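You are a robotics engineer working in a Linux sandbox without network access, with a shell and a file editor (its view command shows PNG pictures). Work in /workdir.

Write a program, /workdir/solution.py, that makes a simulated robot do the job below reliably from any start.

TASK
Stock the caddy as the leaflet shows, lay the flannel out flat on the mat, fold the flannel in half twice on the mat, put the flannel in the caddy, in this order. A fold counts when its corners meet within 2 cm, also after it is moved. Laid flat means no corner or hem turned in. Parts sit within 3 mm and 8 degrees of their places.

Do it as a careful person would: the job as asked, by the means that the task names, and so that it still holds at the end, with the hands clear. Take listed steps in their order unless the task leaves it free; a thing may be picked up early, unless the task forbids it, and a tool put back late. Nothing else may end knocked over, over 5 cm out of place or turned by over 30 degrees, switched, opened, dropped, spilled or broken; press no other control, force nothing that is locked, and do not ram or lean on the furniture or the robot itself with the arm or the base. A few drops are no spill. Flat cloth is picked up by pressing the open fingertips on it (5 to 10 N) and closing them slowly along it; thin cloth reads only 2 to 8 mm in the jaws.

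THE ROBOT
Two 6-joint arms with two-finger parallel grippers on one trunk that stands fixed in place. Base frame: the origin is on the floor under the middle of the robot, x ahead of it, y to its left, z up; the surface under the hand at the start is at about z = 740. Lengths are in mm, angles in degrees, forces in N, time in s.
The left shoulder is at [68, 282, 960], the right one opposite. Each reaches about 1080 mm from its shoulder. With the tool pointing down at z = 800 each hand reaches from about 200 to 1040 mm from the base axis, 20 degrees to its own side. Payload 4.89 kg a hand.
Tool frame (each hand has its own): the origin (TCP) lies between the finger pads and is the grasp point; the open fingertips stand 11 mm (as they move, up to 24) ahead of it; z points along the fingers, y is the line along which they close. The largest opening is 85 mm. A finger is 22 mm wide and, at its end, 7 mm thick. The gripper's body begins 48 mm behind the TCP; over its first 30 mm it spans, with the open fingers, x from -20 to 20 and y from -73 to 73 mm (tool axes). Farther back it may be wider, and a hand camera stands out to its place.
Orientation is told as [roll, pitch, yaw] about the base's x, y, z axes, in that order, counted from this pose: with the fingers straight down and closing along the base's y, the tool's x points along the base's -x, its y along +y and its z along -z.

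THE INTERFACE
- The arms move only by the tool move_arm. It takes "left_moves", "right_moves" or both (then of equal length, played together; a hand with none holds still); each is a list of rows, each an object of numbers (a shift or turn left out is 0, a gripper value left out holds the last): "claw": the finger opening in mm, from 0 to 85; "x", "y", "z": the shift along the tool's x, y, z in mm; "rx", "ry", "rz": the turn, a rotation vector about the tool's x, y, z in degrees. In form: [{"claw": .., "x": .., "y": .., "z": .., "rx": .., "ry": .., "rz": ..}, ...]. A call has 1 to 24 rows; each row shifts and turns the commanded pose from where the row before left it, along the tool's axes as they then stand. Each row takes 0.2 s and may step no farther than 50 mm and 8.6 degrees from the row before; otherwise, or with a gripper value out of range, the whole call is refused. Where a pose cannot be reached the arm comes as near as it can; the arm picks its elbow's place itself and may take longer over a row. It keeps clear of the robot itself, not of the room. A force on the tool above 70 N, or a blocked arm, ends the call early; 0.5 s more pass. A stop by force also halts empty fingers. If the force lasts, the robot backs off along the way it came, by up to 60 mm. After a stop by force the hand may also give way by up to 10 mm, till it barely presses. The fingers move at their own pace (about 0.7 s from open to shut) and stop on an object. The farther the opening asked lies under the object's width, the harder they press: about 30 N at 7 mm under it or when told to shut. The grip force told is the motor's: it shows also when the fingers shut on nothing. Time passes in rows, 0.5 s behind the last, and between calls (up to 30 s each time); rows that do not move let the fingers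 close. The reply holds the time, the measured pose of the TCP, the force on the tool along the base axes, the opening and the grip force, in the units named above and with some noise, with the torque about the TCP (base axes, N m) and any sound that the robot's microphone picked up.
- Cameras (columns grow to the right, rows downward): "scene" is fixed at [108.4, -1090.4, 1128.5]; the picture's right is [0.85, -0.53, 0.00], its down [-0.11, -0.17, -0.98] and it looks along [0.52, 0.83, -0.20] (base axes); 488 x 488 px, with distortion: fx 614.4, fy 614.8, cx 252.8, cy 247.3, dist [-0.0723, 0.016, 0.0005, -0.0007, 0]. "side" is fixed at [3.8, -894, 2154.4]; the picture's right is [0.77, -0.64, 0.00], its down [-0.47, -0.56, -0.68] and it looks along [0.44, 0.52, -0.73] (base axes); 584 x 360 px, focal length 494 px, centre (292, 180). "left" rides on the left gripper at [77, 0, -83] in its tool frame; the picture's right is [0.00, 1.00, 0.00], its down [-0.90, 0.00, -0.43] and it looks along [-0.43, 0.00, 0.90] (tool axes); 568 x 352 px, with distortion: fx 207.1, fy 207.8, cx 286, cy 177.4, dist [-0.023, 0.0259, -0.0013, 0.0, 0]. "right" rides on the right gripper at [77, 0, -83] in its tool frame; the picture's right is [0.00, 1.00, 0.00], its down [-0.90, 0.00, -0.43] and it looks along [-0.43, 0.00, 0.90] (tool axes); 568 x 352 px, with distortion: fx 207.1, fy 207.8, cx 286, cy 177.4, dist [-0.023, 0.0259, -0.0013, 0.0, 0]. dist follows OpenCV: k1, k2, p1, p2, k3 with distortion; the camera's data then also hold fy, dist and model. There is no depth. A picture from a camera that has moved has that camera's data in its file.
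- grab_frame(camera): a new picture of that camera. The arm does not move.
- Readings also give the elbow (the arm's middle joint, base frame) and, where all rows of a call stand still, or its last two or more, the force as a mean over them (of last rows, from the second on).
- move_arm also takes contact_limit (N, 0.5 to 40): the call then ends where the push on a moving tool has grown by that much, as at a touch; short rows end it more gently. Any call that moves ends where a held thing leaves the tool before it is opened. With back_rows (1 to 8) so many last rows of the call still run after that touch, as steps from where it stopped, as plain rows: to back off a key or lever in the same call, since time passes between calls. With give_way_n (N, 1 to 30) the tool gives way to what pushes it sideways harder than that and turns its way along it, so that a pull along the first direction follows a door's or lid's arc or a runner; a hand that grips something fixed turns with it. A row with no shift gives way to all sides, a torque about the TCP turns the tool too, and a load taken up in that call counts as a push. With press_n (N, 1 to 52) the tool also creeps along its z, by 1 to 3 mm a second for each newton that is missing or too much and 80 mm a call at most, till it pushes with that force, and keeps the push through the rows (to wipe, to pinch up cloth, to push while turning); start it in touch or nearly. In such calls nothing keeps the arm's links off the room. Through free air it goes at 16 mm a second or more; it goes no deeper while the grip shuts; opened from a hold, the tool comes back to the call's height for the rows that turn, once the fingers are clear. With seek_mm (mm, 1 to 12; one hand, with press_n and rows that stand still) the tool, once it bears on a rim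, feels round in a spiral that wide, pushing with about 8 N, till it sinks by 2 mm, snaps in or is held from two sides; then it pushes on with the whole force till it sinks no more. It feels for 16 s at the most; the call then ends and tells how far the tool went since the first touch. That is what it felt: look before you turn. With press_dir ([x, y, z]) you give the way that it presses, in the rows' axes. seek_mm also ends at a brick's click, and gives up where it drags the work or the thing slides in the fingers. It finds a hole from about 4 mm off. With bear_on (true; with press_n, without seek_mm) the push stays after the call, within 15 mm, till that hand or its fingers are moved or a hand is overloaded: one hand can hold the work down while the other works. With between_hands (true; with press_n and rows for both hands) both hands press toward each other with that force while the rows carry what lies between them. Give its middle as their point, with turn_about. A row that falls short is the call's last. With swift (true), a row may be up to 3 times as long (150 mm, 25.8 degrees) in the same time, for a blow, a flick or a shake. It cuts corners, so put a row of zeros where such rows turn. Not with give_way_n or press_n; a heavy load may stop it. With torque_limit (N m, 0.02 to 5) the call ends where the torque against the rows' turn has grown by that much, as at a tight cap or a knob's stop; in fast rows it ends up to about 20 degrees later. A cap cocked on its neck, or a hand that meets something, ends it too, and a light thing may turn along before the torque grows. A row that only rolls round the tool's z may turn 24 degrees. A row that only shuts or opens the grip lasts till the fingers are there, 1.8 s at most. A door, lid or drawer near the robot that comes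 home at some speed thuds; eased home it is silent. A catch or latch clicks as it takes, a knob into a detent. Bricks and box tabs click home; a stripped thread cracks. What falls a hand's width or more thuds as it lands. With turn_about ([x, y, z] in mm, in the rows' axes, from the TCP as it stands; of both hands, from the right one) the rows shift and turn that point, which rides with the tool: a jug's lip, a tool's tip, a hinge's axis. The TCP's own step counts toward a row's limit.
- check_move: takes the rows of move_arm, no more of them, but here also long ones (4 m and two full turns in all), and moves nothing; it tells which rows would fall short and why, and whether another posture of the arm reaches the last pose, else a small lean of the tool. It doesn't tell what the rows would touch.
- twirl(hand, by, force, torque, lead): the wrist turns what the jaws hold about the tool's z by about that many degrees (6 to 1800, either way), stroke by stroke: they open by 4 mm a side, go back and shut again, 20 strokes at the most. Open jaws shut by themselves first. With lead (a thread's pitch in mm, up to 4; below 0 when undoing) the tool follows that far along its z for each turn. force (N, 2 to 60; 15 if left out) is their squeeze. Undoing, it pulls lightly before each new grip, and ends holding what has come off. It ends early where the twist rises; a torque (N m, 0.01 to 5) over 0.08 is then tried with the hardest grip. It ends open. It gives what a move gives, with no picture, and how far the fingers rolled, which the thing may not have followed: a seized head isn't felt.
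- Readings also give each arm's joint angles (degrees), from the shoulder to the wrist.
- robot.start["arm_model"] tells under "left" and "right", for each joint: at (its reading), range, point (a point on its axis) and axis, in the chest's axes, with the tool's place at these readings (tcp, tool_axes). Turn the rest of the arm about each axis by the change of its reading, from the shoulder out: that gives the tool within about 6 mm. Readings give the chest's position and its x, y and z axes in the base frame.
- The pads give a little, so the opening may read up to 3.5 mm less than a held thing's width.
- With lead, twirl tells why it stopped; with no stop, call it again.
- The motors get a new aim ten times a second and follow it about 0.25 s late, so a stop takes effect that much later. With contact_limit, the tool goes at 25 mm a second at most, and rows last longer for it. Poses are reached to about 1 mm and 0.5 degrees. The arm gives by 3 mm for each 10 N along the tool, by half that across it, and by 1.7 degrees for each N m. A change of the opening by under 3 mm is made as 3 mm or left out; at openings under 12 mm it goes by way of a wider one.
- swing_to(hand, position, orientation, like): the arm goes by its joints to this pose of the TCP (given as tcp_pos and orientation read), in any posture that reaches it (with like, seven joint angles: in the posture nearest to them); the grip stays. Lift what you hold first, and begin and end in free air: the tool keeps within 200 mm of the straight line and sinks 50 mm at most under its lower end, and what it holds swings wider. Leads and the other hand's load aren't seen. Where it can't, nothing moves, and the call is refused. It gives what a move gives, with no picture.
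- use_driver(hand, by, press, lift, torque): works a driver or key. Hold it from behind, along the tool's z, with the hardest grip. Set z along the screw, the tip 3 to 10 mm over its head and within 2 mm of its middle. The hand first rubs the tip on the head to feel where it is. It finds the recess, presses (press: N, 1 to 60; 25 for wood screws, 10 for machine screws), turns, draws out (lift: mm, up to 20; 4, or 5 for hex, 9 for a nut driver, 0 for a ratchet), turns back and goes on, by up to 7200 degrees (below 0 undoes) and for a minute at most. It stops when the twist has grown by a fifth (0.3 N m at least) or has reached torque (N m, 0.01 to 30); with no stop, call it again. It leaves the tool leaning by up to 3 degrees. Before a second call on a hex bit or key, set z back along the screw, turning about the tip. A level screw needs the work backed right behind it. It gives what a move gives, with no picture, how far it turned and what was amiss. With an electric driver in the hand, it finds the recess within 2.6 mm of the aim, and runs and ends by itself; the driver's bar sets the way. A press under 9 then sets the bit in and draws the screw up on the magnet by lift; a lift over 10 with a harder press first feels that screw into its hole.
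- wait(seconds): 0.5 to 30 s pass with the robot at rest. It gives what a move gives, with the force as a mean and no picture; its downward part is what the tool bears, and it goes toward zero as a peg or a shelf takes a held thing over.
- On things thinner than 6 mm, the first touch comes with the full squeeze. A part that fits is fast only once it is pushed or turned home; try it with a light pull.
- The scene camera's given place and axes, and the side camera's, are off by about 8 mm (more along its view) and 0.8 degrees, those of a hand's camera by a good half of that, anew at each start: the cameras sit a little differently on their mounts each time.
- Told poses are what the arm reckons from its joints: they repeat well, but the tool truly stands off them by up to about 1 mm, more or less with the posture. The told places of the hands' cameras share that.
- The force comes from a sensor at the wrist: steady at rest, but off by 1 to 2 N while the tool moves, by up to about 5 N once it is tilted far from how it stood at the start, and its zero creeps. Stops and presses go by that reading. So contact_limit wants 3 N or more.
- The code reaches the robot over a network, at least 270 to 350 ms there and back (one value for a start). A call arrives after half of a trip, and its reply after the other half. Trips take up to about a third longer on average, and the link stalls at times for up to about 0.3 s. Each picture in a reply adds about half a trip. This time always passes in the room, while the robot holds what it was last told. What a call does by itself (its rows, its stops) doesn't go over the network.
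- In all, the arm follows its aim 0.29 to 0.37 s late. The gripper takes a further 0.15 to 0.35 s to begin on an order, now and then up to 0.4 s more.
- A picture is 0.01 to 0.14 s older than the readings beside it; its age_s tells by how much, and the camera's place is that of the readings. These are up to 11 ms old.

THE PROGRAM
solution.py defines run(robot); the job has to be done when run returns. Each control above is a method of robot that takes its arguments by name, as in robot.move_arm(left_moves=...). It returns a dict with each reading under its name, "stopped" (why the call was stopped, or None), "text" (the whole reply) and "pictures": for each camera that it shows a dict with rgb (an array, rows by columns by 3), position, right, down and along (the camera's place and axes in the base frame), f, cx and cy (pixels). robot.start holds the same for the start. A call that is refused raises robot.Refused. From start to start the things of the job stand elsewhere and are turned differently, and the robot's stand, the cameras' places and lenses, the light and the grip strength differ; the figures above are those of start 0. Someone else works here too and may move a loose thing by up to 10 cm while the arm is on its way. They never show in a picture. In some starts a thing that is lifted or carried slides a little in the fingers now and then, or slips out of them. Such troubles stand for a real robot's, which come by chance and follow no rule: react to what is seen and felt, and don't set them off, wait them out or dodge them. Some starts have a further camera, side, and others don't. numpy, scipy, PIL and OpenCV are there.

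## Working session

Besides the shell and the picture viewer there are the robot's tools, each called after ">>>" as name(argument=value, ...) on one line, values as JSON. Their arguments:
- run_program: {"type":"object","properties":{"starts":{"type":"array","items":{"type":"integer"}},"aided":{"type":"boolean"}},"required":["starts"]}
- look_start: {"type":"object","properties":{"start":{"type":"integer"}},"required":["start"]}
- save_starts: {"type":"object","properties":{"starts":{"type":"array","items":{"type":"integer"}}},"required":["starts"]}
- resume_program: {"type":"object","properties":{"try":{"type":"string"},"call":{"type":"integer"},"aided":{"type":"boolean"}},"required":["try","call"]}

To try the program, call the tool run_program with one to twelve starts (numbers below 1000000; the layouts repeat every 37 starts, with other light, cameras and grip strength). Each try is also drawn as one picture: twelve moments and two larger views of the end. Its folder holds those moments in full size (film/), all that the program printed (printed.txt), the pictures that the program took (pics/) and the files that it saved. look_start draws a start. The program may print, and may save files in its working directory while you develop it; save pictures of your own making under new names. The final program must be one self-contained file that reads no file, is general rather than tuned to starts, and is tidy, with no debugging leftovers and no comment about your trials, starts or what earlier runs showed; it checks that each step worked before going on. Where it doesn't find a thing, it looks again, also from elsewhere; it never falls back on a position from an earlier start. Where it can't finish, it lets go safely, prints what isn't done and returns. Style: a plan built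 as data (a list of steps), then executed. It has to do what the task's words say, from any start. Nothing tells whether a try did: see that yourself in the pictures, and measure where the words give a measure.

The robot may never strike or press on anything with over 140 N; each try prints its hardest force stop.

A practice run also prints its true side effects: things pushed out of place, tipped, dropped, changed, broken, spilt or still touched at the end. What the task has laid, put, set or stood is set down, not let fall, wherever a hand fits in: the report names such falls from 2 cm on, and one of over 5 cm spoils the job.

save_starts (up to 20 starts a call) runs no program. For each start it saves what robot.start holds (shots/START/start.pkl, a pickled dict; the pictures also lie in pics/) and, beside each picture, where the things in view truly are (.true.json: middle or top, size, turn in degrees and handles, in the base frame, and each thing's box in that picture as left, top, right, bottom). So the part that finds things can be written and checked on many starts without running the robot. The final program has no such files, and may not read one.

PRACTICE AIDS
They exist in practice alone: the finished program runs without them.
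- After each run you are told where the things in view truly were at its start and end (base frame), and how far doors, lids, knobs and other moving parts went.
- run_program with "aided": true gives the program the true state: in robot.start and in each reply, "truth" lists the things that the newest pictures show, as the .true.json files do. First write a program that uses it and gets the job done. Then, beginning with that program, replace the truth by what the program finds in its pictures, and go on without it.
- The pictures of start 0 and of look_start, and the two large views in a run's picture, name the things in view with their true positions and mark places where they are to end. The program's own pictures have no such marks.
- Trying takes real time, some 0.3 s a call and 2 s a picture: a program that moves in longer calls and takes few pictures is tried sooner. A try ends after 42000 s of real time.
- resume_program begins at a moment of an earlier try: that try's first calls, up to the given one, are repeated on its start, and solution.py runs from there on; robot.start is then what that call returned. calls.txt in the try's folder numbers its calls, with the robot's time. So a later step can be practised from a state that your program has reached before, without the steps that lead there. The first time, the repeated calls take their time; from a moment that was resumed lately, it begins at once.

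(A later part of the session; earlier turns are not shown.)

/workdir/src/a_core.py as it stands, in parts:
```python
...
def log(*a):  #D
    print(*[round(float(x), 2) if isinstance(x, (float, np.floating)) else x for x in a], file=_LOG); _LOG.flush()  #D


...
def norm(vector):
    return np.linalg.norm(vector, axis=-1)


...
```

View /workdir/v/a.png

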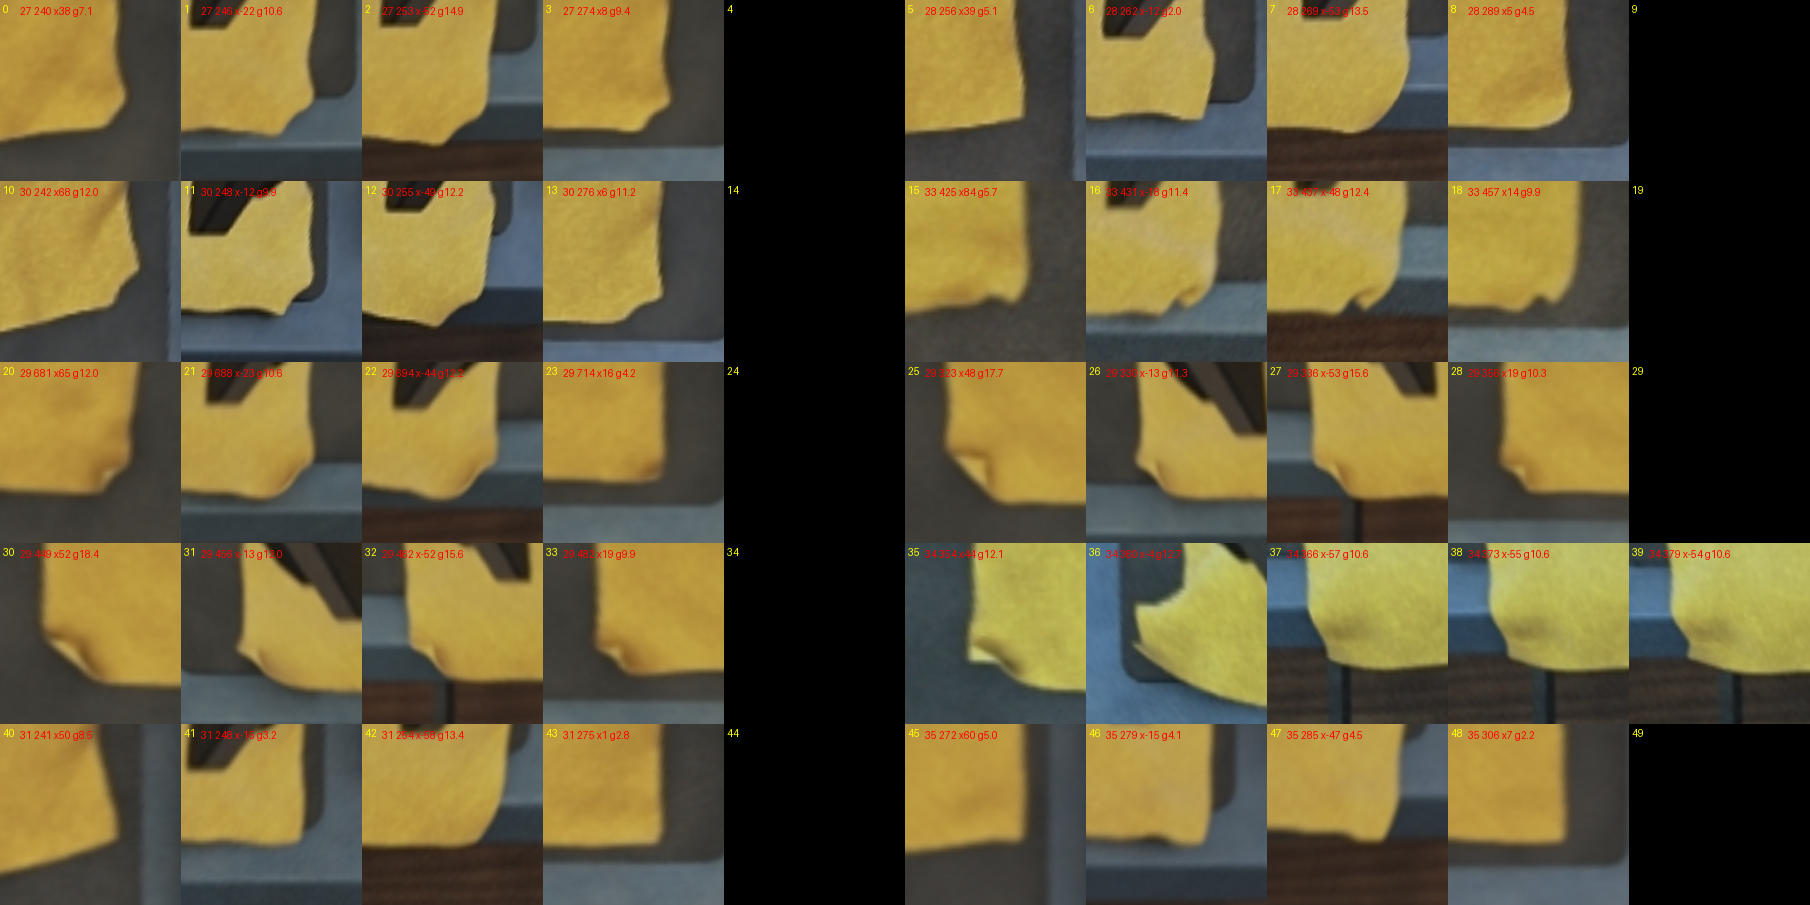

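```bash
cd /workdir; cat > dev/lb2.py <<'EOF'
# for each own corner: the pinches it got (opening), and its gap/z/role after each fling
import sys,re,glob,numpy as np
for f in sorted(sum([glob.glob(f'/workdir/runs/{r}_start*/log.txt') for r in sys.argv[1:]],[])):
    L=open(f).read().split('\n'); hist=[[] for _ in range(4)]; pic=None; flung=False; out=[]; tip=None
    cal=[l for l in L if l.startswith('calibration')]
    if not cal: continue
    mat=np.array(eval(cal[-1][cal[-1].index('['):]))[12:14]-[188,198]
    for l in L:
        if l.startswith('   pic') and '[[' in l: pic=np.array(eval(l[l.index('[['):l.index(']]')+2]),float)
        if l.startswith('PINCH'):
            tip=np.array(re.findall(r'\[([^\]]*)\]',l)[0].split(),float)+mat; d=np.linalg.norm(pic[:,:2]-tip,axis=1); k=d.argmin(); dk=d[k]
        if l.startswith(('HOLDS left','HOLDS right')) and dk<30: hist[k].append(l.split()[1][0]+l.split()[2]+('(%d)'%dk if dk>8 else ''))
        if l.startswith('LAY'):
            for h in hist: h.append('|'+l.split()[1][0])
        if l.startswith('LAY fling'): flung=True
        if l.startswith('FLAT?') and flung:
            flung=False; g=np.array(re.findall(r'\[([^\]]*)\]',l)[-1].split(),float); m=pic.mean(0)
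            K=[np.argmax((pic-m)[:,:2]@[np.cos(a),np.sin(a)]) for a in np.radians([225,315,45,135])]
            dg=[np.linalg.norm((pic[K[i]]-pic[K[i+2]])[:2])-446 for i in (0,1)]
            for n,k,x,d in zip(('NR','FR','FL','NL'),K,g,dg*2): out.append((n,x,pic[k,2]-743,d,f.split('/')[-2],' '.join(hist[k])))
    for o in out: print('%s gap %4.1f z %2d diag %3d  %-12s %s'%o)
EOF
python dev/lb2.py 058 056 055 053 | sort -k1,1 -k3,3n | cut -c1-120
```

```text
FL gap  0.3 z  0 diag  -9  053_start10  l3.7 |t |e |f l2.2 |e |f
FL gap  0.3 z  9 diag -15  058_start43  |t l2.8 |e |f
FL gap  0.4 z  5 diag   0  053_start19  l3.5 |t |e |f |t l3.2 |e |f
FL gap  0.5 z  9 diag  -3  055_start25  l3.2 r3.2 |t |e |t l2.7 |e |f
FL gap  0.6 z 13 diag -17  053_start24  |t l1.9 |e |e |t l2.6 |e |e |f l3.2 |e |f
FL gap  0.7 z  5 diag -57  055_start12  l3.2 |t |e l3.2 |e |f
FL gap  0.8 z  7 diag -35  056_start18  |t l2.4 |e |e l1.5 |e |f
FL gap  0.8 z  8 diag -19  058_start63  |t l1.3 l8.0 |e |f
FL gap  0.9 z  7 diag  -2  053_start1   l2.8 l5.9 |t |e |f l2.5 |e |f
FL gap  1.0 z 10 diag  -1  058_start50  |t l1.4 |e |e |f l6.1 |e |f
FL gap  1.2 z  1 diag   2  056_start24  l4.8 |t |e l1.9 |e |f
FL gap  1.2 z  4 diag   2  056_start14  r3.7 |t |e |t l3.0 |e |f
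FL gap  1.2 z  6 diag  -1  056_start9   |t l2.9 |e |f
FL gap  1.4 z  5 diag  -1  055_start9   l3.6 |t |e l1.9 |e |f
FL gap  1.6 z  0 diag   1  053_start20  l2.9 |t |e l0.0 l2.6 |e |f
FL gap  1.6 z  9 diag  -3  055_start17  l2.8 l2.5 |t |e |t l2.8 |e |f
FL gap  1.7 z 11 diag  -3  053_start10  l3.7 |t |e |f l2.2 |e |f |e |f l3.0 |e |f
FL gap  1.8 z  0 diag   0  058_start46  l2.9 |t l3.1 |e |f
FL gap  1.9 z  0 diag  -1  053_start24  l4.8 r2.9 |t |e |e l2.6 |t |e l1.9 |e |f
FL gap  1.9 z  2 diag   0  053_start5   l3.3 |t |e l2.2 |e |f
FL gap  1.9 z 11 diag -11  055_start21  |t |e |f |t l1.6(8) |e |f
FL gap  2.0 z  0 diag -21  053_start10  |t l1.5 |e |f |e |f l0.0 l2.2 |e |f
FL gap  2.5 z 10 diag  -9  053_start25  l2.4 |t |e |f l2.4 |e |f |e |f l2.4 |e |f |e |f l0.0(25) l2.4 |e |f
FL gap  2.6 z  0 diag  -5  055_start26  l4.0 l3.7 |t |e l3.1 |e |f
FL gap  2.6 z  1 diag -15  055_start22  |t l2.0 |e |f l1.6 |t |e l1.6 |e |f
FL gap  2.8 z  0 diag -11  058_start59  |t l2.0 |e |f
FL gap  2.9 z  4 diag -29  053_start10  |t l1.5 |e |f
FL gap  3.0 z 14 diag  -4  053_start4   l2.8 |t |e |f l2.0 |e |f
FL gap  3.2 z  0 diag  -1  056_start5   l4.1 |t |e l3.0 |e |f
FL gap  3.2 z  6 diag -15  058_start46  l3.6(13) l3.6 |t |e |f l1.2 l1.9 |e |f
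FL gap  3.3 z  3 diag  -1  055_start23  l2.8 |t |e |f l2.0 |e |f
FL gap  3.3 z  4 diag   0  056_start0   l0.4 l3.6 l4.0 |t |e |f l2.5 |e |f
FL gap  3.5 z  0 diag  -3  056_start15  |t l2.8 |e |f
FL gap  3.5 z  0 diag  -4  053_start5   l3.3 |t |e l2.2 |e |f |e |f l2.2 |e |f
FL gap  3.5 z  7 diag  -8  053_start25  l2.4 |t |e |f l2.4 |e |f |e |f l2.4 |e |f
FL gap  3.7 z  7 diag  -5  053_start25  l2.4 |t |e |f l2.4 |e |f
FL gap  3.9 z  0 diag  -9  055_start22  |t l2.0 |e |f
FL gap  4.0 z  1 diag   0  058_start53  l4.0 |t |e l2.0 |e |e l2.3 |e |f
FL gap  4.2 z  0 diag  -1  058_start58  |t l1.6 |e |e |f l0.0 l1.9 |e |f
FL gap  4.2 z  3 diag  -5  053_start6   |t l2.1(27) |e |e |f l2.1 |e |f
FL gap  4.3 z  0 diag  -1  053_start13  |t l2.1 |e |f
FL gap  4.4 z  0 diag  -3  056_start1   |t l2.8 |e |f
FL gap  4.4 z  2 diag  -4  055_start15  l2.8 r2.0(8) |t |e |f |t l4.0 |e |f
FL gap  4.6 z  0 diag  -2  058_start40  |t l1.5 |e |f
FL gap  4.7 z  0 diag   5  056_start13  l2.8 |t |e l2.8 |e |f
FL gap  5.2 z  0 diag -30  055_start18  |t l2.0(12) |e |f
FL gap  5.4 z  1 diag   2  056_start6   l2.3 |t |e l2.1 |e |f
FL gap  5.6 z  9 diag -11  053_start20  |t l2.9 |e |e |f l0.6(9) l2.6(10) |e |f
FL gap  5.9 z  0 diag  -5  055_start23  |t l2.0 |e |f
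FL gap  5.9 z  0 diag -30  053_start5   |t l3.3 |e |e |f l3.3(15) |e |f |e |f l3.0 |e |f
FL gap  6.2 z  0 diag  -3  055_start15  |t l2.4 |e |f
FL gap  6.5 z  0 diag  -1  055_start12  l3.2 |t |e l3.2 |e |f |e |f l1.4 |e |f
FL gap  6.5 z  7 diag  -5  058_start61  l2.7 |t |e l2.4 |e |f
FL gap  6.6 z  0 diag  -4  055_start18  l3.2 r3.2 |t |e |f |t l2.4 |e |f
FL gap  6.7 z  0 diag  -1  056_start8   |t l1.6 |e |f
FL gap  7.0 z  0 diag  -3  058_start45  |t l3.2 |e |f
FL gap  7.3 z  0 diag  -4  058_start58  l3.1 |t |e l2.4 |e |f
FL gap  7.3 z  0 diag -13  053_start2   |t l2.3(10) |e |f
FL gap  7.4 z  0 diag  -3  053_start19  |t l2.9 |e |f
FL gap  7.4 z  0 diag -21  053_start4   |t l6.0(17) |e |f |e |f l1.6 |t l2.4 |e |f
FL gap  7.4 z  1 diag -71  055_start12  |t l2.2 |e |e |f l2.2 |e |f
FL gap  7.6 z  3 diag -16  055_start21  |t l2.3(9) |e |f
FL gap  8.0 z  0 diag  -3  058_start53  |t l2.3 |e |e l2.3 |e |e |f l1.2(8) l2.9(12) |e |f
FL gap  8.1 z 13 diag -19  055_start17  |t |e l2.5 |t |e |f l1.1 l2.5 |e |f
FL gap  8.5 z  1 diag -18  053_start25  |t l2.0 |e |f |e |f l1.2 l2.4 |e |f
FL gap  8.6 z  8 diag -28  055_start8   |t l2.3(15) |e |f
FL gap  9.3 z  0 diag  -9  056_start3   |t |e |f
FL gap 10.6 z  9 diag -22  053_start4   |t l6.0(17) |e |f
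FL gap 11.1 z  0 diag -37  055_start16  |t l0.0(12) l4.4(11) |e |f
FL gap 11.3 z  1 diag -49  058_start50  l2.5 |t |e l2.5 |e |f
FL gap 11.4 z  0 diag -20  053_start5   |t l3.3 |e |e |f l3.3(15) |e |f
FL gap 12.2 z  0 diag -11  053_start1   |t l2.8 |e |f
FL gap 12.6 z  0 diag -18  053_start25  |t l2.0 |e |f
FL gap 13.2 z  0 diag -29  053_start25  |t l2.0 |e |f |e |f l1.2 l2.4 |e |f |e |f l3.2 |e |f
FL gap 13.4 z  0 diag -30  053_start6   l2.3 |t |e l0.0 l2.3 |e |f
FL gap 14.5 z  6 diag -35  056_start0   |t l2.2(21) |e |f
FL gap 15.1 z 19 diag -22  058_start42  |t l2.0(15) |e |f
FL gap 25.1 z  0 diag -66  058_start42  l2.9 |t |e |f l0.9 l2.9 |e |f
FR gap  0.3 z  6 diag   3  053_start19  r2.9 |t |e |f
FR gap  0.3 z  7 diag   0  058_start40  l3.7 r3.3 |t |e |f
FR gap  0.3 z 13 diag -47  053_start5   |t |e r8.9 |e |f
FR gap  0.4 z  1 diag   3  058_start58  r2.4 |t |e |e |f r2.9 |e |f
FR gap  0.5 z  5 diag   3  058_start46  |t |e |f r2.9 |e |f
FR gap  0.5 z 22 diag -27  053_start4   |t |e |f r2.8 |e |f
FR gap  0.7 z 18 diag  -9  058_start61  |t |e r2.7 |e |f
FR gap  0.8 z  5 diag   0  058_start45  r2.7 |t |e |f
FR gap  0.9 z  2 diag   3  055_start21  l2.3 r4.0(9) |t |e |f r3.2 |t |e |f
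FR gap  0.9 z  7 diag   1  058_start53  r2.9 |t |e |e r3.2(28) |e |e |f r3.2 |e |f
FR gap  1.0 z 16 diag  -9  056_start24  |t |e r2.6 |e |f
FR gap  1.1 z  6 diag   2  053_start13  r2.8 |t |e |f
FR gap  1.1 z  6 diag   3  055_start21  l2.3 r4.0(9) |t |e |f
FR gap  1.2 z  2 diag   0  053_start24  l2.6 |t |e l2.6 |e r2.6 |t |e |e |f r2.6 |e |f
FR gap  1.2 z  8 diag  -1  053_start19  |t l2.9 |e |f r7.5 |t |e |f
FR gap  1.4 z 10 diag  -2  053_start25  l3.2 r2.7 |t |e |f |e |f r2.7 |e |f |e |f r2.7 |e |f
FR gap  1.5 z  4 diag   1  058_start43  l2.4 r2.4 |t |e |f
FR gap  1.5 z  5 diag   2  055_start16  l4.0 r3.6 |t |e |f
FR gap  1.5 z 12 diag  -4  053_start20  l3.5 r2.9 |t |e |e |f r3.2 |e |f
FR gap  1.6 z  0 diag   0  053_start2   l8.4 r3.6 |t |e |f
FR gap  1.6 z 11 diag  -4  055_start23  |t |e |f r2.4 |e |f
FR gap  1.7 z 18 diag  -6  056_start6   |t |e r8.5 |e |f
FR gap  1.8 z  6 diag   0  056_start9   l3.6(11) r2.9 |t |e |f
FR gap  1.8 z  9 diag -17  058_start53  |t |e r2.0(25) |e |e r2.3(25) |e |f
FR gap  2.5 z  0 diag   3  055_start8   l2.8 r3.2 |t |e |f
FR gap  2.5 z  4 diag   1  056_start8   r2.8 |t |e |f
FR gap  2.6 z 13 diag  -5  058_start63  l3.5 r2.9(13) |t |e |f
FR gap  2.6 z 16 diag  -8  056_start5   |t |e r9.6 |e |f
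FR gap  2.8 z  0 diag   0  055_start18  |t |e |f l1.5 r2.0 |t |e |f
FR gap  2.8 z  6 diag   0  058_start50  r2.5 |t |e |e |f r3.2 |e |f
FR gap  3.0 z  3 diag   0  056_start3   l3.6 r2.0 |t |e |f
FR gap  3.0 z  8 diag  -1  055_start15  l2.8 r2.0(8) |t |e |f
FR gap  3.2 z  9 diag -26  053_start5   |t |e r8.9 |e |f |e |f r8.5 |e |f
FR gap  3.2 z 12 diag -11  053_start1   |t |e |f r2.8 |e |f
FR gap  3.4 z  1 diag  -6  053_start10  l3.7 r2.2 |t |e |f |e |f r3.0 |e |f
FR gap  3.6 z  0 diag  -1  053_start6   |t |e r1.6(16) |e |f
FR gap  3.6 z  6 diag   3  053_start4   l2.8 |t |e |f l2.0 |e |f l4.4(17) r3.2 |t |e |f
FR gap  3.6 z 15 diag  -6  056_start15  l3.6 r3.2 |t |e |f
FR gap  3.7 z 21 diag -13  055_start9   |t |e r2.4 |e |f
FR gap  3.8 z  0 diag   1  053_start4   l4.0 r2.8 |t |e |f
FR gap  3.9 z  0 diag  -7  055_start26  |t |e r2.8(10) |e |f
FR gap  3.9 z  1 diag   3  053_start6   l3.7 r2.1 |t |e |e |f r2.8 |e |f
FR gap  4.0 z  0 diag  -1  055_start25  |t |e r2.7 |t |e |f
FR gap  4.0 z  1 diag -22  056_start18  l2.4 l2.8 r3.2 |t |e |e r3.2 |e |f
FR gap  4.0 z  9 diag  -2  055_start22  l3.2 r6.0 |t |e |f |t |e r3.6(27) |e |f
FR gap  4.1 z  0 diag  -3  053_start10  l3.7 r2.2 |t |e |f
FR gap  4.1 z  2 diag   0  055_start22  l3.2 r6.0 |t |e |f
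FR gap  4.5 z  1 diag -43  053_start25  l3.2 r2.7 |t |e |f |e |f r2.7 |e |f
FR gap  4.7 z  0 diag   1  058_start59  l4.3 r3.6 |t |e |f
FR gap  4.8 z  0 diag -22  058_start42  r3.2 |t |e |f
FR gap  5.4 z  3 diag   0  055_start15  |t l2.4 |e |f r0.4 r0.0 r2.0 |t |e |f
FR gap  5.6 z  0 diag  -6  056_start1   l3.7 r1.9 |t |e |f
FR gap  5.6 z 15 diag -21  055_start12  |t |e r2.2 |e |f
FR gap  6.3 z  0 diag   0  053_start5   r4.4(12) |t |e |e |f r3.3 |e |f |e |f r3.7 |e |f
FR gap  6.4 z  0 diag  -1  056_start14  |t |e l6.7(23) r2.2 |t |e |f
FR gap  6.4 z  8 diag  -8  058_start42  |t |e |f r2.9 |e |f
FR gap  6.5 z  0 diag  -1  053_start5   r4.4(12) |t |e |e |f r3.3 |e |f
FR gap  6.7 z  0 diag  -1  055_start18  l3.2 r3.2 |t |e |f
FR gap  6.7 z 21 diag -20  058_start46  l0.0 l1.6 r1.9 |t |e |f
FR gap  7.1 z  0 diag -38  053_start1   l3.1 r2.8 |t |e |f
FR gap  7.7 z  0 diag -43  056_start0   |t |e |f r2.2 |e |f
FR gap  8.0 z  0 diag   1  055_start17  l0.0 l2.8 l3.6(11) |t |e |t |e |f r3.1 |e |f
FR gap  8.8 z  0 diag -32  058_start58  |t |e r2.4 |e |f
FR gap  8.9 z 13 diag -13  055_start12  |t |e r2.2 |e |f |e |f r1.1 r2.5(8) |e |f
FR gap  8.9 z 20 diag -14  053_start10  |t |e |f r2.2 |e |f |e |f r1.9(8) |e |f
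FR gap  9.9 z  2 diag -11  053_start24  |t |e r1.6 |e |t |e r1.9 |e |f
FR gap 10.3 z  3 diag -18  053_start20  |t |e |e |f
FR gap 10.6 z  0 diag  -7  055_start17  |t l2.0 |e l2.8(16) r2.5 |t |e |f
FR gap 10.6 z  7 diag -30  053_start25  |t |e |f r2.7 |e |f |e |f r2.7(8) |e |f
FR gap 10.6 z 11 diag -21  053_start25  |t |e |f r2.7 |e |f
FR gap 12.7 z  7 diag -36  053_start25  |t |e |f r2.7 |e |f |e |f r2.7(8) |e |f |e |f r0.0(14) r0.3(13) r3.2(13) |e |f
FR gap 12.9 z 13 diag -20  056_start13  |t |e r2.3 |e |f
FR gap 15.2 z  0 diag -38  056_start0   r3.2 |t |e |f
FR gap 16.2 z  0 diag   0  055_start12  l4.7 r2.9 |t |e |e |f r2.5 |e |f
FR gap 17.9 z  0 diag -52  053_start25  l3.2 r2.7 |t |e |f
FR gap 18.9 z  1 diag -38  055_start23  l2.8 r2.8 |t |e |f
FR gap 18.9 z 18 diag -26  053_start10  |t |e |f r2.2 |e |f
FR gap 27.8 z  1 diag -49  058_start50  |t |e r1.4(24) |e |f
NL gap  0.3 z 14 diag -36  053_start25  |t l2.0 |e |f |e |f l1.2 l2.4 |e |f |e |f l3.2 |e |f |e |f
NL gap  0.4 z  0 diag   1  053_start4   l2.8 |t |e |f
NL gap  0.4 z  8 diag -30  053_start25  |t l2.0 |e |f |e |f l1.2 l2.4 |e |f |e |f
NL gap  0.5 z  8 diag   0  055_start12  l3.2 |t |e l3.2 |e |f |e |f
NL gap  0.6 z  0 diag   1  058_start43  l2.8 l2.8 |t |e |f
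NL gap  0.6 z  0 diag  -7  055_start17  |t |e l2.5 |t |e |f
NL gap  0.6 z  0 diag -49  058_start50  |t l1.4 |e |e |f
NL gap  0.6 z  4 diag  -6  056_start15  l2.8 |t |e |f
NL gap  0.6 z  6 diag  -1  056_start14  |t l3.0 |e l8.1 |t |e |f
NL gap  0.6 z  6 diag -38  055_start23  l2.8 |t |e |f
NL gap  0.7 z  3 diag   3  055_start21  l2.3 l2.0 |t |e |f
NL gap  0.7 z  3 diag  -1  055_start18  l2.4 |t |e |f
NL gap  0.8 z  2 diag -22  058_start42  l2.9 |t |e |f
NL gap  0.8 z  3 diag  -6  056_start6   |t l7.1 |e |e |f
NL gap  0.8 z  5 diag   3  058_start46  l2.9 |t l3.1 |e |f |e |f
NL gap  0.8 z  7 diag -20  056_start13  |t l2.8 |e |e |f
NL gap  0.8 z  8 diag -13  055_start12  |t l2.2 |e |e |f l2.2 |e |f |e |f
NL gap  0.8 z  8 diag -13  055_start9   |t l2.9 |e |e |f
NL gap  0.9 z  4 diag  -2  055_start22  l3.2 |t |e |f |t l3.2 |e |e |f
NL gap  0.9 z  7 diag -21  053_start25  |t l2.0 |e |f |e |f
NL gap  0.9 z  9 diag  -6  056_start1   l2.5 |t |e |f
NL gap  1.0 z  6 diag -26  053_start10  |t l1.5 |e |f |e |f
NL gap  1.1 z  3 diag -14  053_start10  |t l1.5 |e |f |e |f l0.0 l2.2 |e |f |e |f
NL gap  1.1 z  4 diag   0  058_start45  l2.7 |t |e |f
NL gap  1.1 z  5 diag  -5  058_start63  l2.4 |t |e |f
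NL gap  1.2 z  2 diag   3  053_start4   l4.0 r2.8 |t |e |f |e |f r3.6 l3.6 l3.6 |t |e |f
NL gap  1.2 z  5 diag   1  056_start8   l2.8 |t |e |f
NL gap  1.2 z  8 diag  -4  055_start23  |t l2.0 |e |f |e |f
NL gap  1.3 z  6 diag  -9  056_start24  |t l1.9 |e |e |f
NL gap  1.3 z  7 diag -32  058_start58  |t l1.6 |e |e |f
NL gap  1.4 z  4 diag   2  055_start16  l3.1 |t |e |f
NL gap  1.4 z  7 diag -21  055_start12  |t l2.2 |e |e |f
NL gap  1.4 z 11 diag  -1  053_start6   |t l2.1(27) |e |e |f
NL gap  1.4 z 12 diag  -3  053_start10  l3.7 |t |e |f
NL gap  1.5 z  0 diag -47  053_start5   |t l3.3 |e |e |f
NL gap  1.5 z  3 diag   3  053_start6   l2.3 |t |e l0.0 l2.3 |e |f |e |f
NL gap  1.5 z 11 diag -11  053_start1   |t l2.8 |e |f |e |f
NL gap  1.6 z  3 diag   1  058_start59  l2.9 |t |e |f
NL gap  1.7 z  5 diag   0  053_start2   l2.7 |t |e |f
NL gap  1.7 z  5 diag   0  058_start40  l2.2 |t |e |f
NL gap  1.8 z  3 diag   3  055_start8   l2.8 |t |e |f
NL gap  1.9 z  0 diag -52  053_start25  l2.4 |t |e |f
NL gap  1.9 z  7 diag  -8  056_start5   |t l3.3 |e |e |f
NL gap  2.0 z  3 diag   0  055_start22  l3.2 |t |e |f
NL gap  2.1 z  0 diag   3  053_start19  l3.5 |t |e |f
NL gap  2.1 z  0 diag  -9  058_start61  |t l2.0 |e |e |f
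NL gap  2.1 z  0 diag -11  053_start24  |t l1.9 |e |e |t l2.6 |e |e |f
NL gap  2.2 z  0 diag   1  055_start17  l2.8 l2.5 |t |e |t l2.8 |e |f |e |f
NL gap  2.2 z  0 diag  -6  053_start10  l3.7 |t |e |f l2.2 |e |f |e |f
NL gap  2.2 z  3 diag   0  058_start50  l2.5 |t |e l2.5 |e |f |e |f
NL gap  2.2 z  3 diag -20  058_start46  l3.6(13) l3.6 |t |e |f
NL gap  2.3 z  2 diag  -1  055_start25  |t l2.7 |e l2.4(9) |t |e |f
NL gap  2.3 z 13 diag  -4  053_start20  l2.9 |t |e l0.0 l2.6 |e |f |e |f
NL gap  2.4 z  0 diag   0  055_start18  |t l2.0(12) |e |f l2.4 |t |e |f
NL gap  2.4 z  0 diag  -1  055_start15  l2.8 |t |e |f
NL gap  2.4 z  3 diag   2  053_start13  l2.8 |t |e |f
NL gap  2.6 z  1 diag   0  056_start9   l2.4 |t |e |f
NL gap  2.6 z  2 diag   0  055_start15  |t |e |f l2.4 |t |e |f
NL gap  2.7 z  0 diag   1  058_start53  l4.0 |t |e l2.0 |e |e l2.3 |e |f |e |f
NL gap  2.7 z  0 diag  -2  053_start25  l2.4 |t |e |f l2.4 |e |f |e |f l2.4 |e |f |e |f
NL gap  2.9 z  0 diag   3  058_start58  l3.1 |t |e l2.4 |e |f |e |f
NL gap  2.9 z  4 diag   0  056_start3   l2.0 |t |e |f
NL gap  3.0 z  0 diag -38  056_start0   l0.4 l3.6 l4.0 |t |e |f
NL gap  3.0 z  8 diag -17  058_start53  |t l2.3 |e |e l2.3 |e |e |f
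NL gap  3.1 z  0 diag -38  053_start1   l2.8 l5.9 |t |e |f
NL gap  3.1 z  8 diag -26  053_start5   |t l3.3 |e |e |f l3.3(15) |e |f |e |f
NL gap  3.2 z  1 diag   3  055_start21  l2.3 l2.0 |t |e |f l3.2 |t |e |f
NL gap  3.2 z  1 diag  -7  055_start26  |t l5.9 |e |e |f
NL gap  4.2 z  0 diag  -1  053_start19  |t |e |f l2.9 |t |e |f
NL gap  4.4 z  0 diag -43  053_start25  l2.4 |t |e |f l2.4 |e |f |e |f
NL gap  5.2 z  3 diag  -1  053_start5   l3.3 |t |e l2.2 |e |f |e |f
NL gap  6.3 z  3 diag   0  053_start24  l4.8 r2.9 |t |e |e l2.6 |t |e l1.9 |e |f |e |f
NL gap  6.6 z  2 diag -22  056_start18  l3.2 l3.6(20) l3.2 |t |e l2.4 |e |e |f
NL gap  6.7 z  6 diag   0  053_start5   l3.3 |t |e l2.2 |e |f |e |f l2.2 |e |f |e |f
NL gap  7.3 z  1 diag  -8  058_start42  |t l2.0(15) |e |f |e |f
NL gap  8.1 z  0 diag -18  053_start20  |t l2.9 |e |e |f
NL gap 11.9 z  0 diag -27  053_start4   |t l6.0(17) |e |f |e |f
NL gap 14.2 z 12 diag -43  056_start0   |t l2.2(21) |e |f |e |f
NR gap  0.3 z  1 diag   2  056_start24  l2.6 r3.5(10) |t |e |e |f
NR gap  0.3 z  1 diag  -2  058_start40  |t |e |f
NR gap  0.3 z  1 diag -22  058_start42  |t |e |f
NR gap  0.6 z  0 diag -30  053_start5   |t |e r8.9 |e |f |e |f r8.5 |e |f |e |f
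NR gap  0.6 z  4 diag   5  056_start13  l2.8 r2.8 |t |e |e |f
NR gap  0.6 z  5 diag -57  055_start12  l4.7 r2.9 |t |e |e |f
NR gap  0.7 z  0 diag   1  053_start20  l3.5 r2.9 |t |e |e |f
NR gap  0.7 z  1 diag  -1  056_start8   |t |e |f
NR gap  0.7 z  4 diag  -1  055_start12  l4.7 r2.9 |t |e |e |f r2.5 |e |f |e |f
NR gap  0.7 z 21 diag -17  053_start24  |t |e r1.6 |e |t |e r1.9 |e |f |e |f
NR gap  0.8 z  0 diag  -3  055_start15  |t |e |f
NR gap  0.8 z  3 diag  -4  055_start15  l2.8 |t |e |f |t |e |f
NR gap  0.8 z  8 diag -20  053_start5   |t |e r8.9 |e |f |e |f
NR gap  0.9 z  0 diag  -3  053_start19  |t |e |f
NR gap  0.9 z  1 diag  -1  058_start58  |t |e r2.4 |e |f |e |f
NR gap  0.9 z  9 diag  -3  053_start10  l3.7 r2.2 |t |e |f |e |f r3.0 |e |f |e |f
NR gap  1.0 z  0 diag -21  053_start10  |t |e |f r2.2 |e |f |e |f
NR gap  1.3 z  5 diag  -4  058_start58  r2.4 |t |e |e |f
NR gap  1.4 z  0 diag  -5  058_start61  l3.6 r3.2 |t |e |e |f
NR gap  1.4 z  1 diag   2  056_start6   l2.3 r3.7 |t |e |e |f
NR gap  1.4 z  9 diag  -3  055_start17  l0.0 l2.8 l3.6(11) |t |e |t |e |f
NR gap  1.5 z  0 diag   0  058_start46  |t |e |f
NR gap  1.5 z  0 diag  -3  055_start25  l2.7 |t |e |t |e |f
NR gap  1.5 z  0 diag -28  055_start8   |t |e |f
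NR gap  1.5 z  2 diag -22  053_start4   |t |e |f
NR gap  1.5 z  4 diag   0  053_start19  r2.9 |t |e |f |t |e |f
NR gap  1.6 z  0 diag  -1  053_start13  |t |e |f
NR gap  1.6 z  9 diag  -5  053_start6   |t |e r1.6(16) |e |f |e |f
NR gap  1.7 z  7 diag  -1  055_start9   l2.4 r3.1 |t |e |e |f
NR gap  1.8 z  0 diag -11  053_start1   |t |e |f
NR gap  1.8 z  8 diag  -1  056_start5   r4.1 |t |e |e |f
NR gap  1.9 z  0 diag  -3  058_start53  |t |e r2.0(25) |e |e r2.3(25) |e |f |e |f
NR gap  1.9 z  1 diag  -3  056_start15  |t |e |f
NR gap  1.9 z  7 diag -11  055_start21  |t l2.3(9) |e |f |t |e |f
NR gap  2.0 z  1 diag -49  058_start50  r2.5 |t |e |e |f
NR gap  2.0 z  3 diag  -9  053_start10  l3.7 r2.2 |t |e |f |e |f
NR gap  2.2 z  1 diag  -1  058_start50  |t |e r1.4(24) |e |f |e |f
NR gap  2.2 z  7 diag  -1  053_start24  l2.6 |t |e l2.6 |e r2.6 |t |e |e |f
NR gap  2.3 z  0 diag   2  056_start14  l1.9 l3.0 |t |e |t |e |f
NR gap  2.3 z  0 diag -13  053_start2   |t |e |f
NR gap  2.3 z  1 diag  -1  056_start9   l2.9 |t |e |f
NR gap  2.3 z  9 diag -19  055_start17  |t l2.0 |e l2.8(16) r2.5 |t |e |f |e |f
NR gap  2.3 z 10 diag  -5  053_start25  l3.2 r2.7 |t |e |f |e |f
NR gap  2.4 z  0 diag  -3  058_start45  |t |e |f
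NR gap  2.4 z  4 diag -30  053_start6   l3.7 r2.1 |t |e |e |f
NR gap  2.5 z  0 diag  -9  053_start25  l3.2 r2.7 |t |e |f |e |f r2.7 |e |f |e |f r2.7 |e |f |e |f
NR gap  2.5 z  3 diag  -8  053_start25  l3.2 r2.7 |t |e |f |e |f r2.7 |e |f |e |f
NR gap  2.6 z  2 diag  -4  053_start4   l4.0 r2.8 |t |e |f |e |f
NR gap  2.9 z  3 diag  -9  056_start3   |t l2.0(20) |e |f
NR gap  3.1 z  0 diag   0  058_start53  r2.9 |t |e |e r3.2(28) |e |e |f
NR gap  3.1 z  1 diag  -4  055_start18  l2.4 |t |e |f |t |e |f
NR gap  3.2 z  0 diag -66  058_start42  r3.2 |t |e |f |e |f
NR gap  3.2 z  9 diag  -1  055_start23  l2.8 r2.8 |t |e |f |e |f
NR gap  3.3 z  0 diag  -3  056_start1   |t |e |f
NR gap  3.7 z  0 diag  -2  053_start1   l3.1 r2.8 |t |e |f |e |f
NR gap  3.7 z  0 diag -11  053_start20  |t |e |e |f |e |f
NR gap  3.8 z  2 diag  -5  055_start26  l1.9(29) r4.0(23) |t |e |e |f
NR gap  4.1 z  0 diag  -9  055_start22  |t |e |f
NR gap  4.7 z  0 diag  -5  055_start23  |t |e |f
NR gap  4.8 z  0 diag -11  058_start59  |t |e |f
NR gap  5.3 z  7 diag -21  053_start4   |t |e |f r2.8 |e |f |t |e |f
NR gap  6.9 z 12 diag  -4  053_start5   r4.4(12) |t |e |e |f r3.3 |e |f |e |f
NR gap  7.2 z  0 diag -15  058_start43  |t |e |f
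NR gap  7.5 z  0 diag   0  056_start0   r3.2 |t |e |f |e |f
NR gap  7.9 z  0 diag -15  055_start22  |t |e |f l2.4 r2.4(13) |t |e |e |f
NR gap  7.9 z  7 diag -19  058_start63  |t |e |f
NR gap  8.3 z  0 diag -16  055_start21  |t |e |f
NR gap  8.9 z  0 diag -18  053_start25  |t |e |f r2.7 |e |f |e |f
NR gap  9.0 z  0 diag -15  058_start46  l0.0 l1.6 r1.9 |t |e |f |e |f
NR gap 10.0 z  0 diag -37  055_start16  |t |e |f
NR gap 10.2 z 12 diag   0  053_start5   r4.4(12) |t |e |e |f
NR gap 10.4 z  0 diag -71  055_start12  |t |e r2.2 |e |f |e |f
NR gap 10.5 z  0 diag -18  053_start25  |t |e |f
NR gap 11.7 z 10 diag -35  056_start0   |t |e |f
NR gap 12.7 z  0 diag -30  055_start18  |t |e |f
NR gap 13.6 z  0 diag -29  053_start10  |t |e |f
NR gap 14.2 z  0 diag -29  053_start25  |t |e |f r2.7 |e |f |e |f r2.7(8) |e |f |e |f
NR gap 15.7 z 11 diag -35  056_start18  |t |e r0.8(21) r3.6(10) |e |e |f
```

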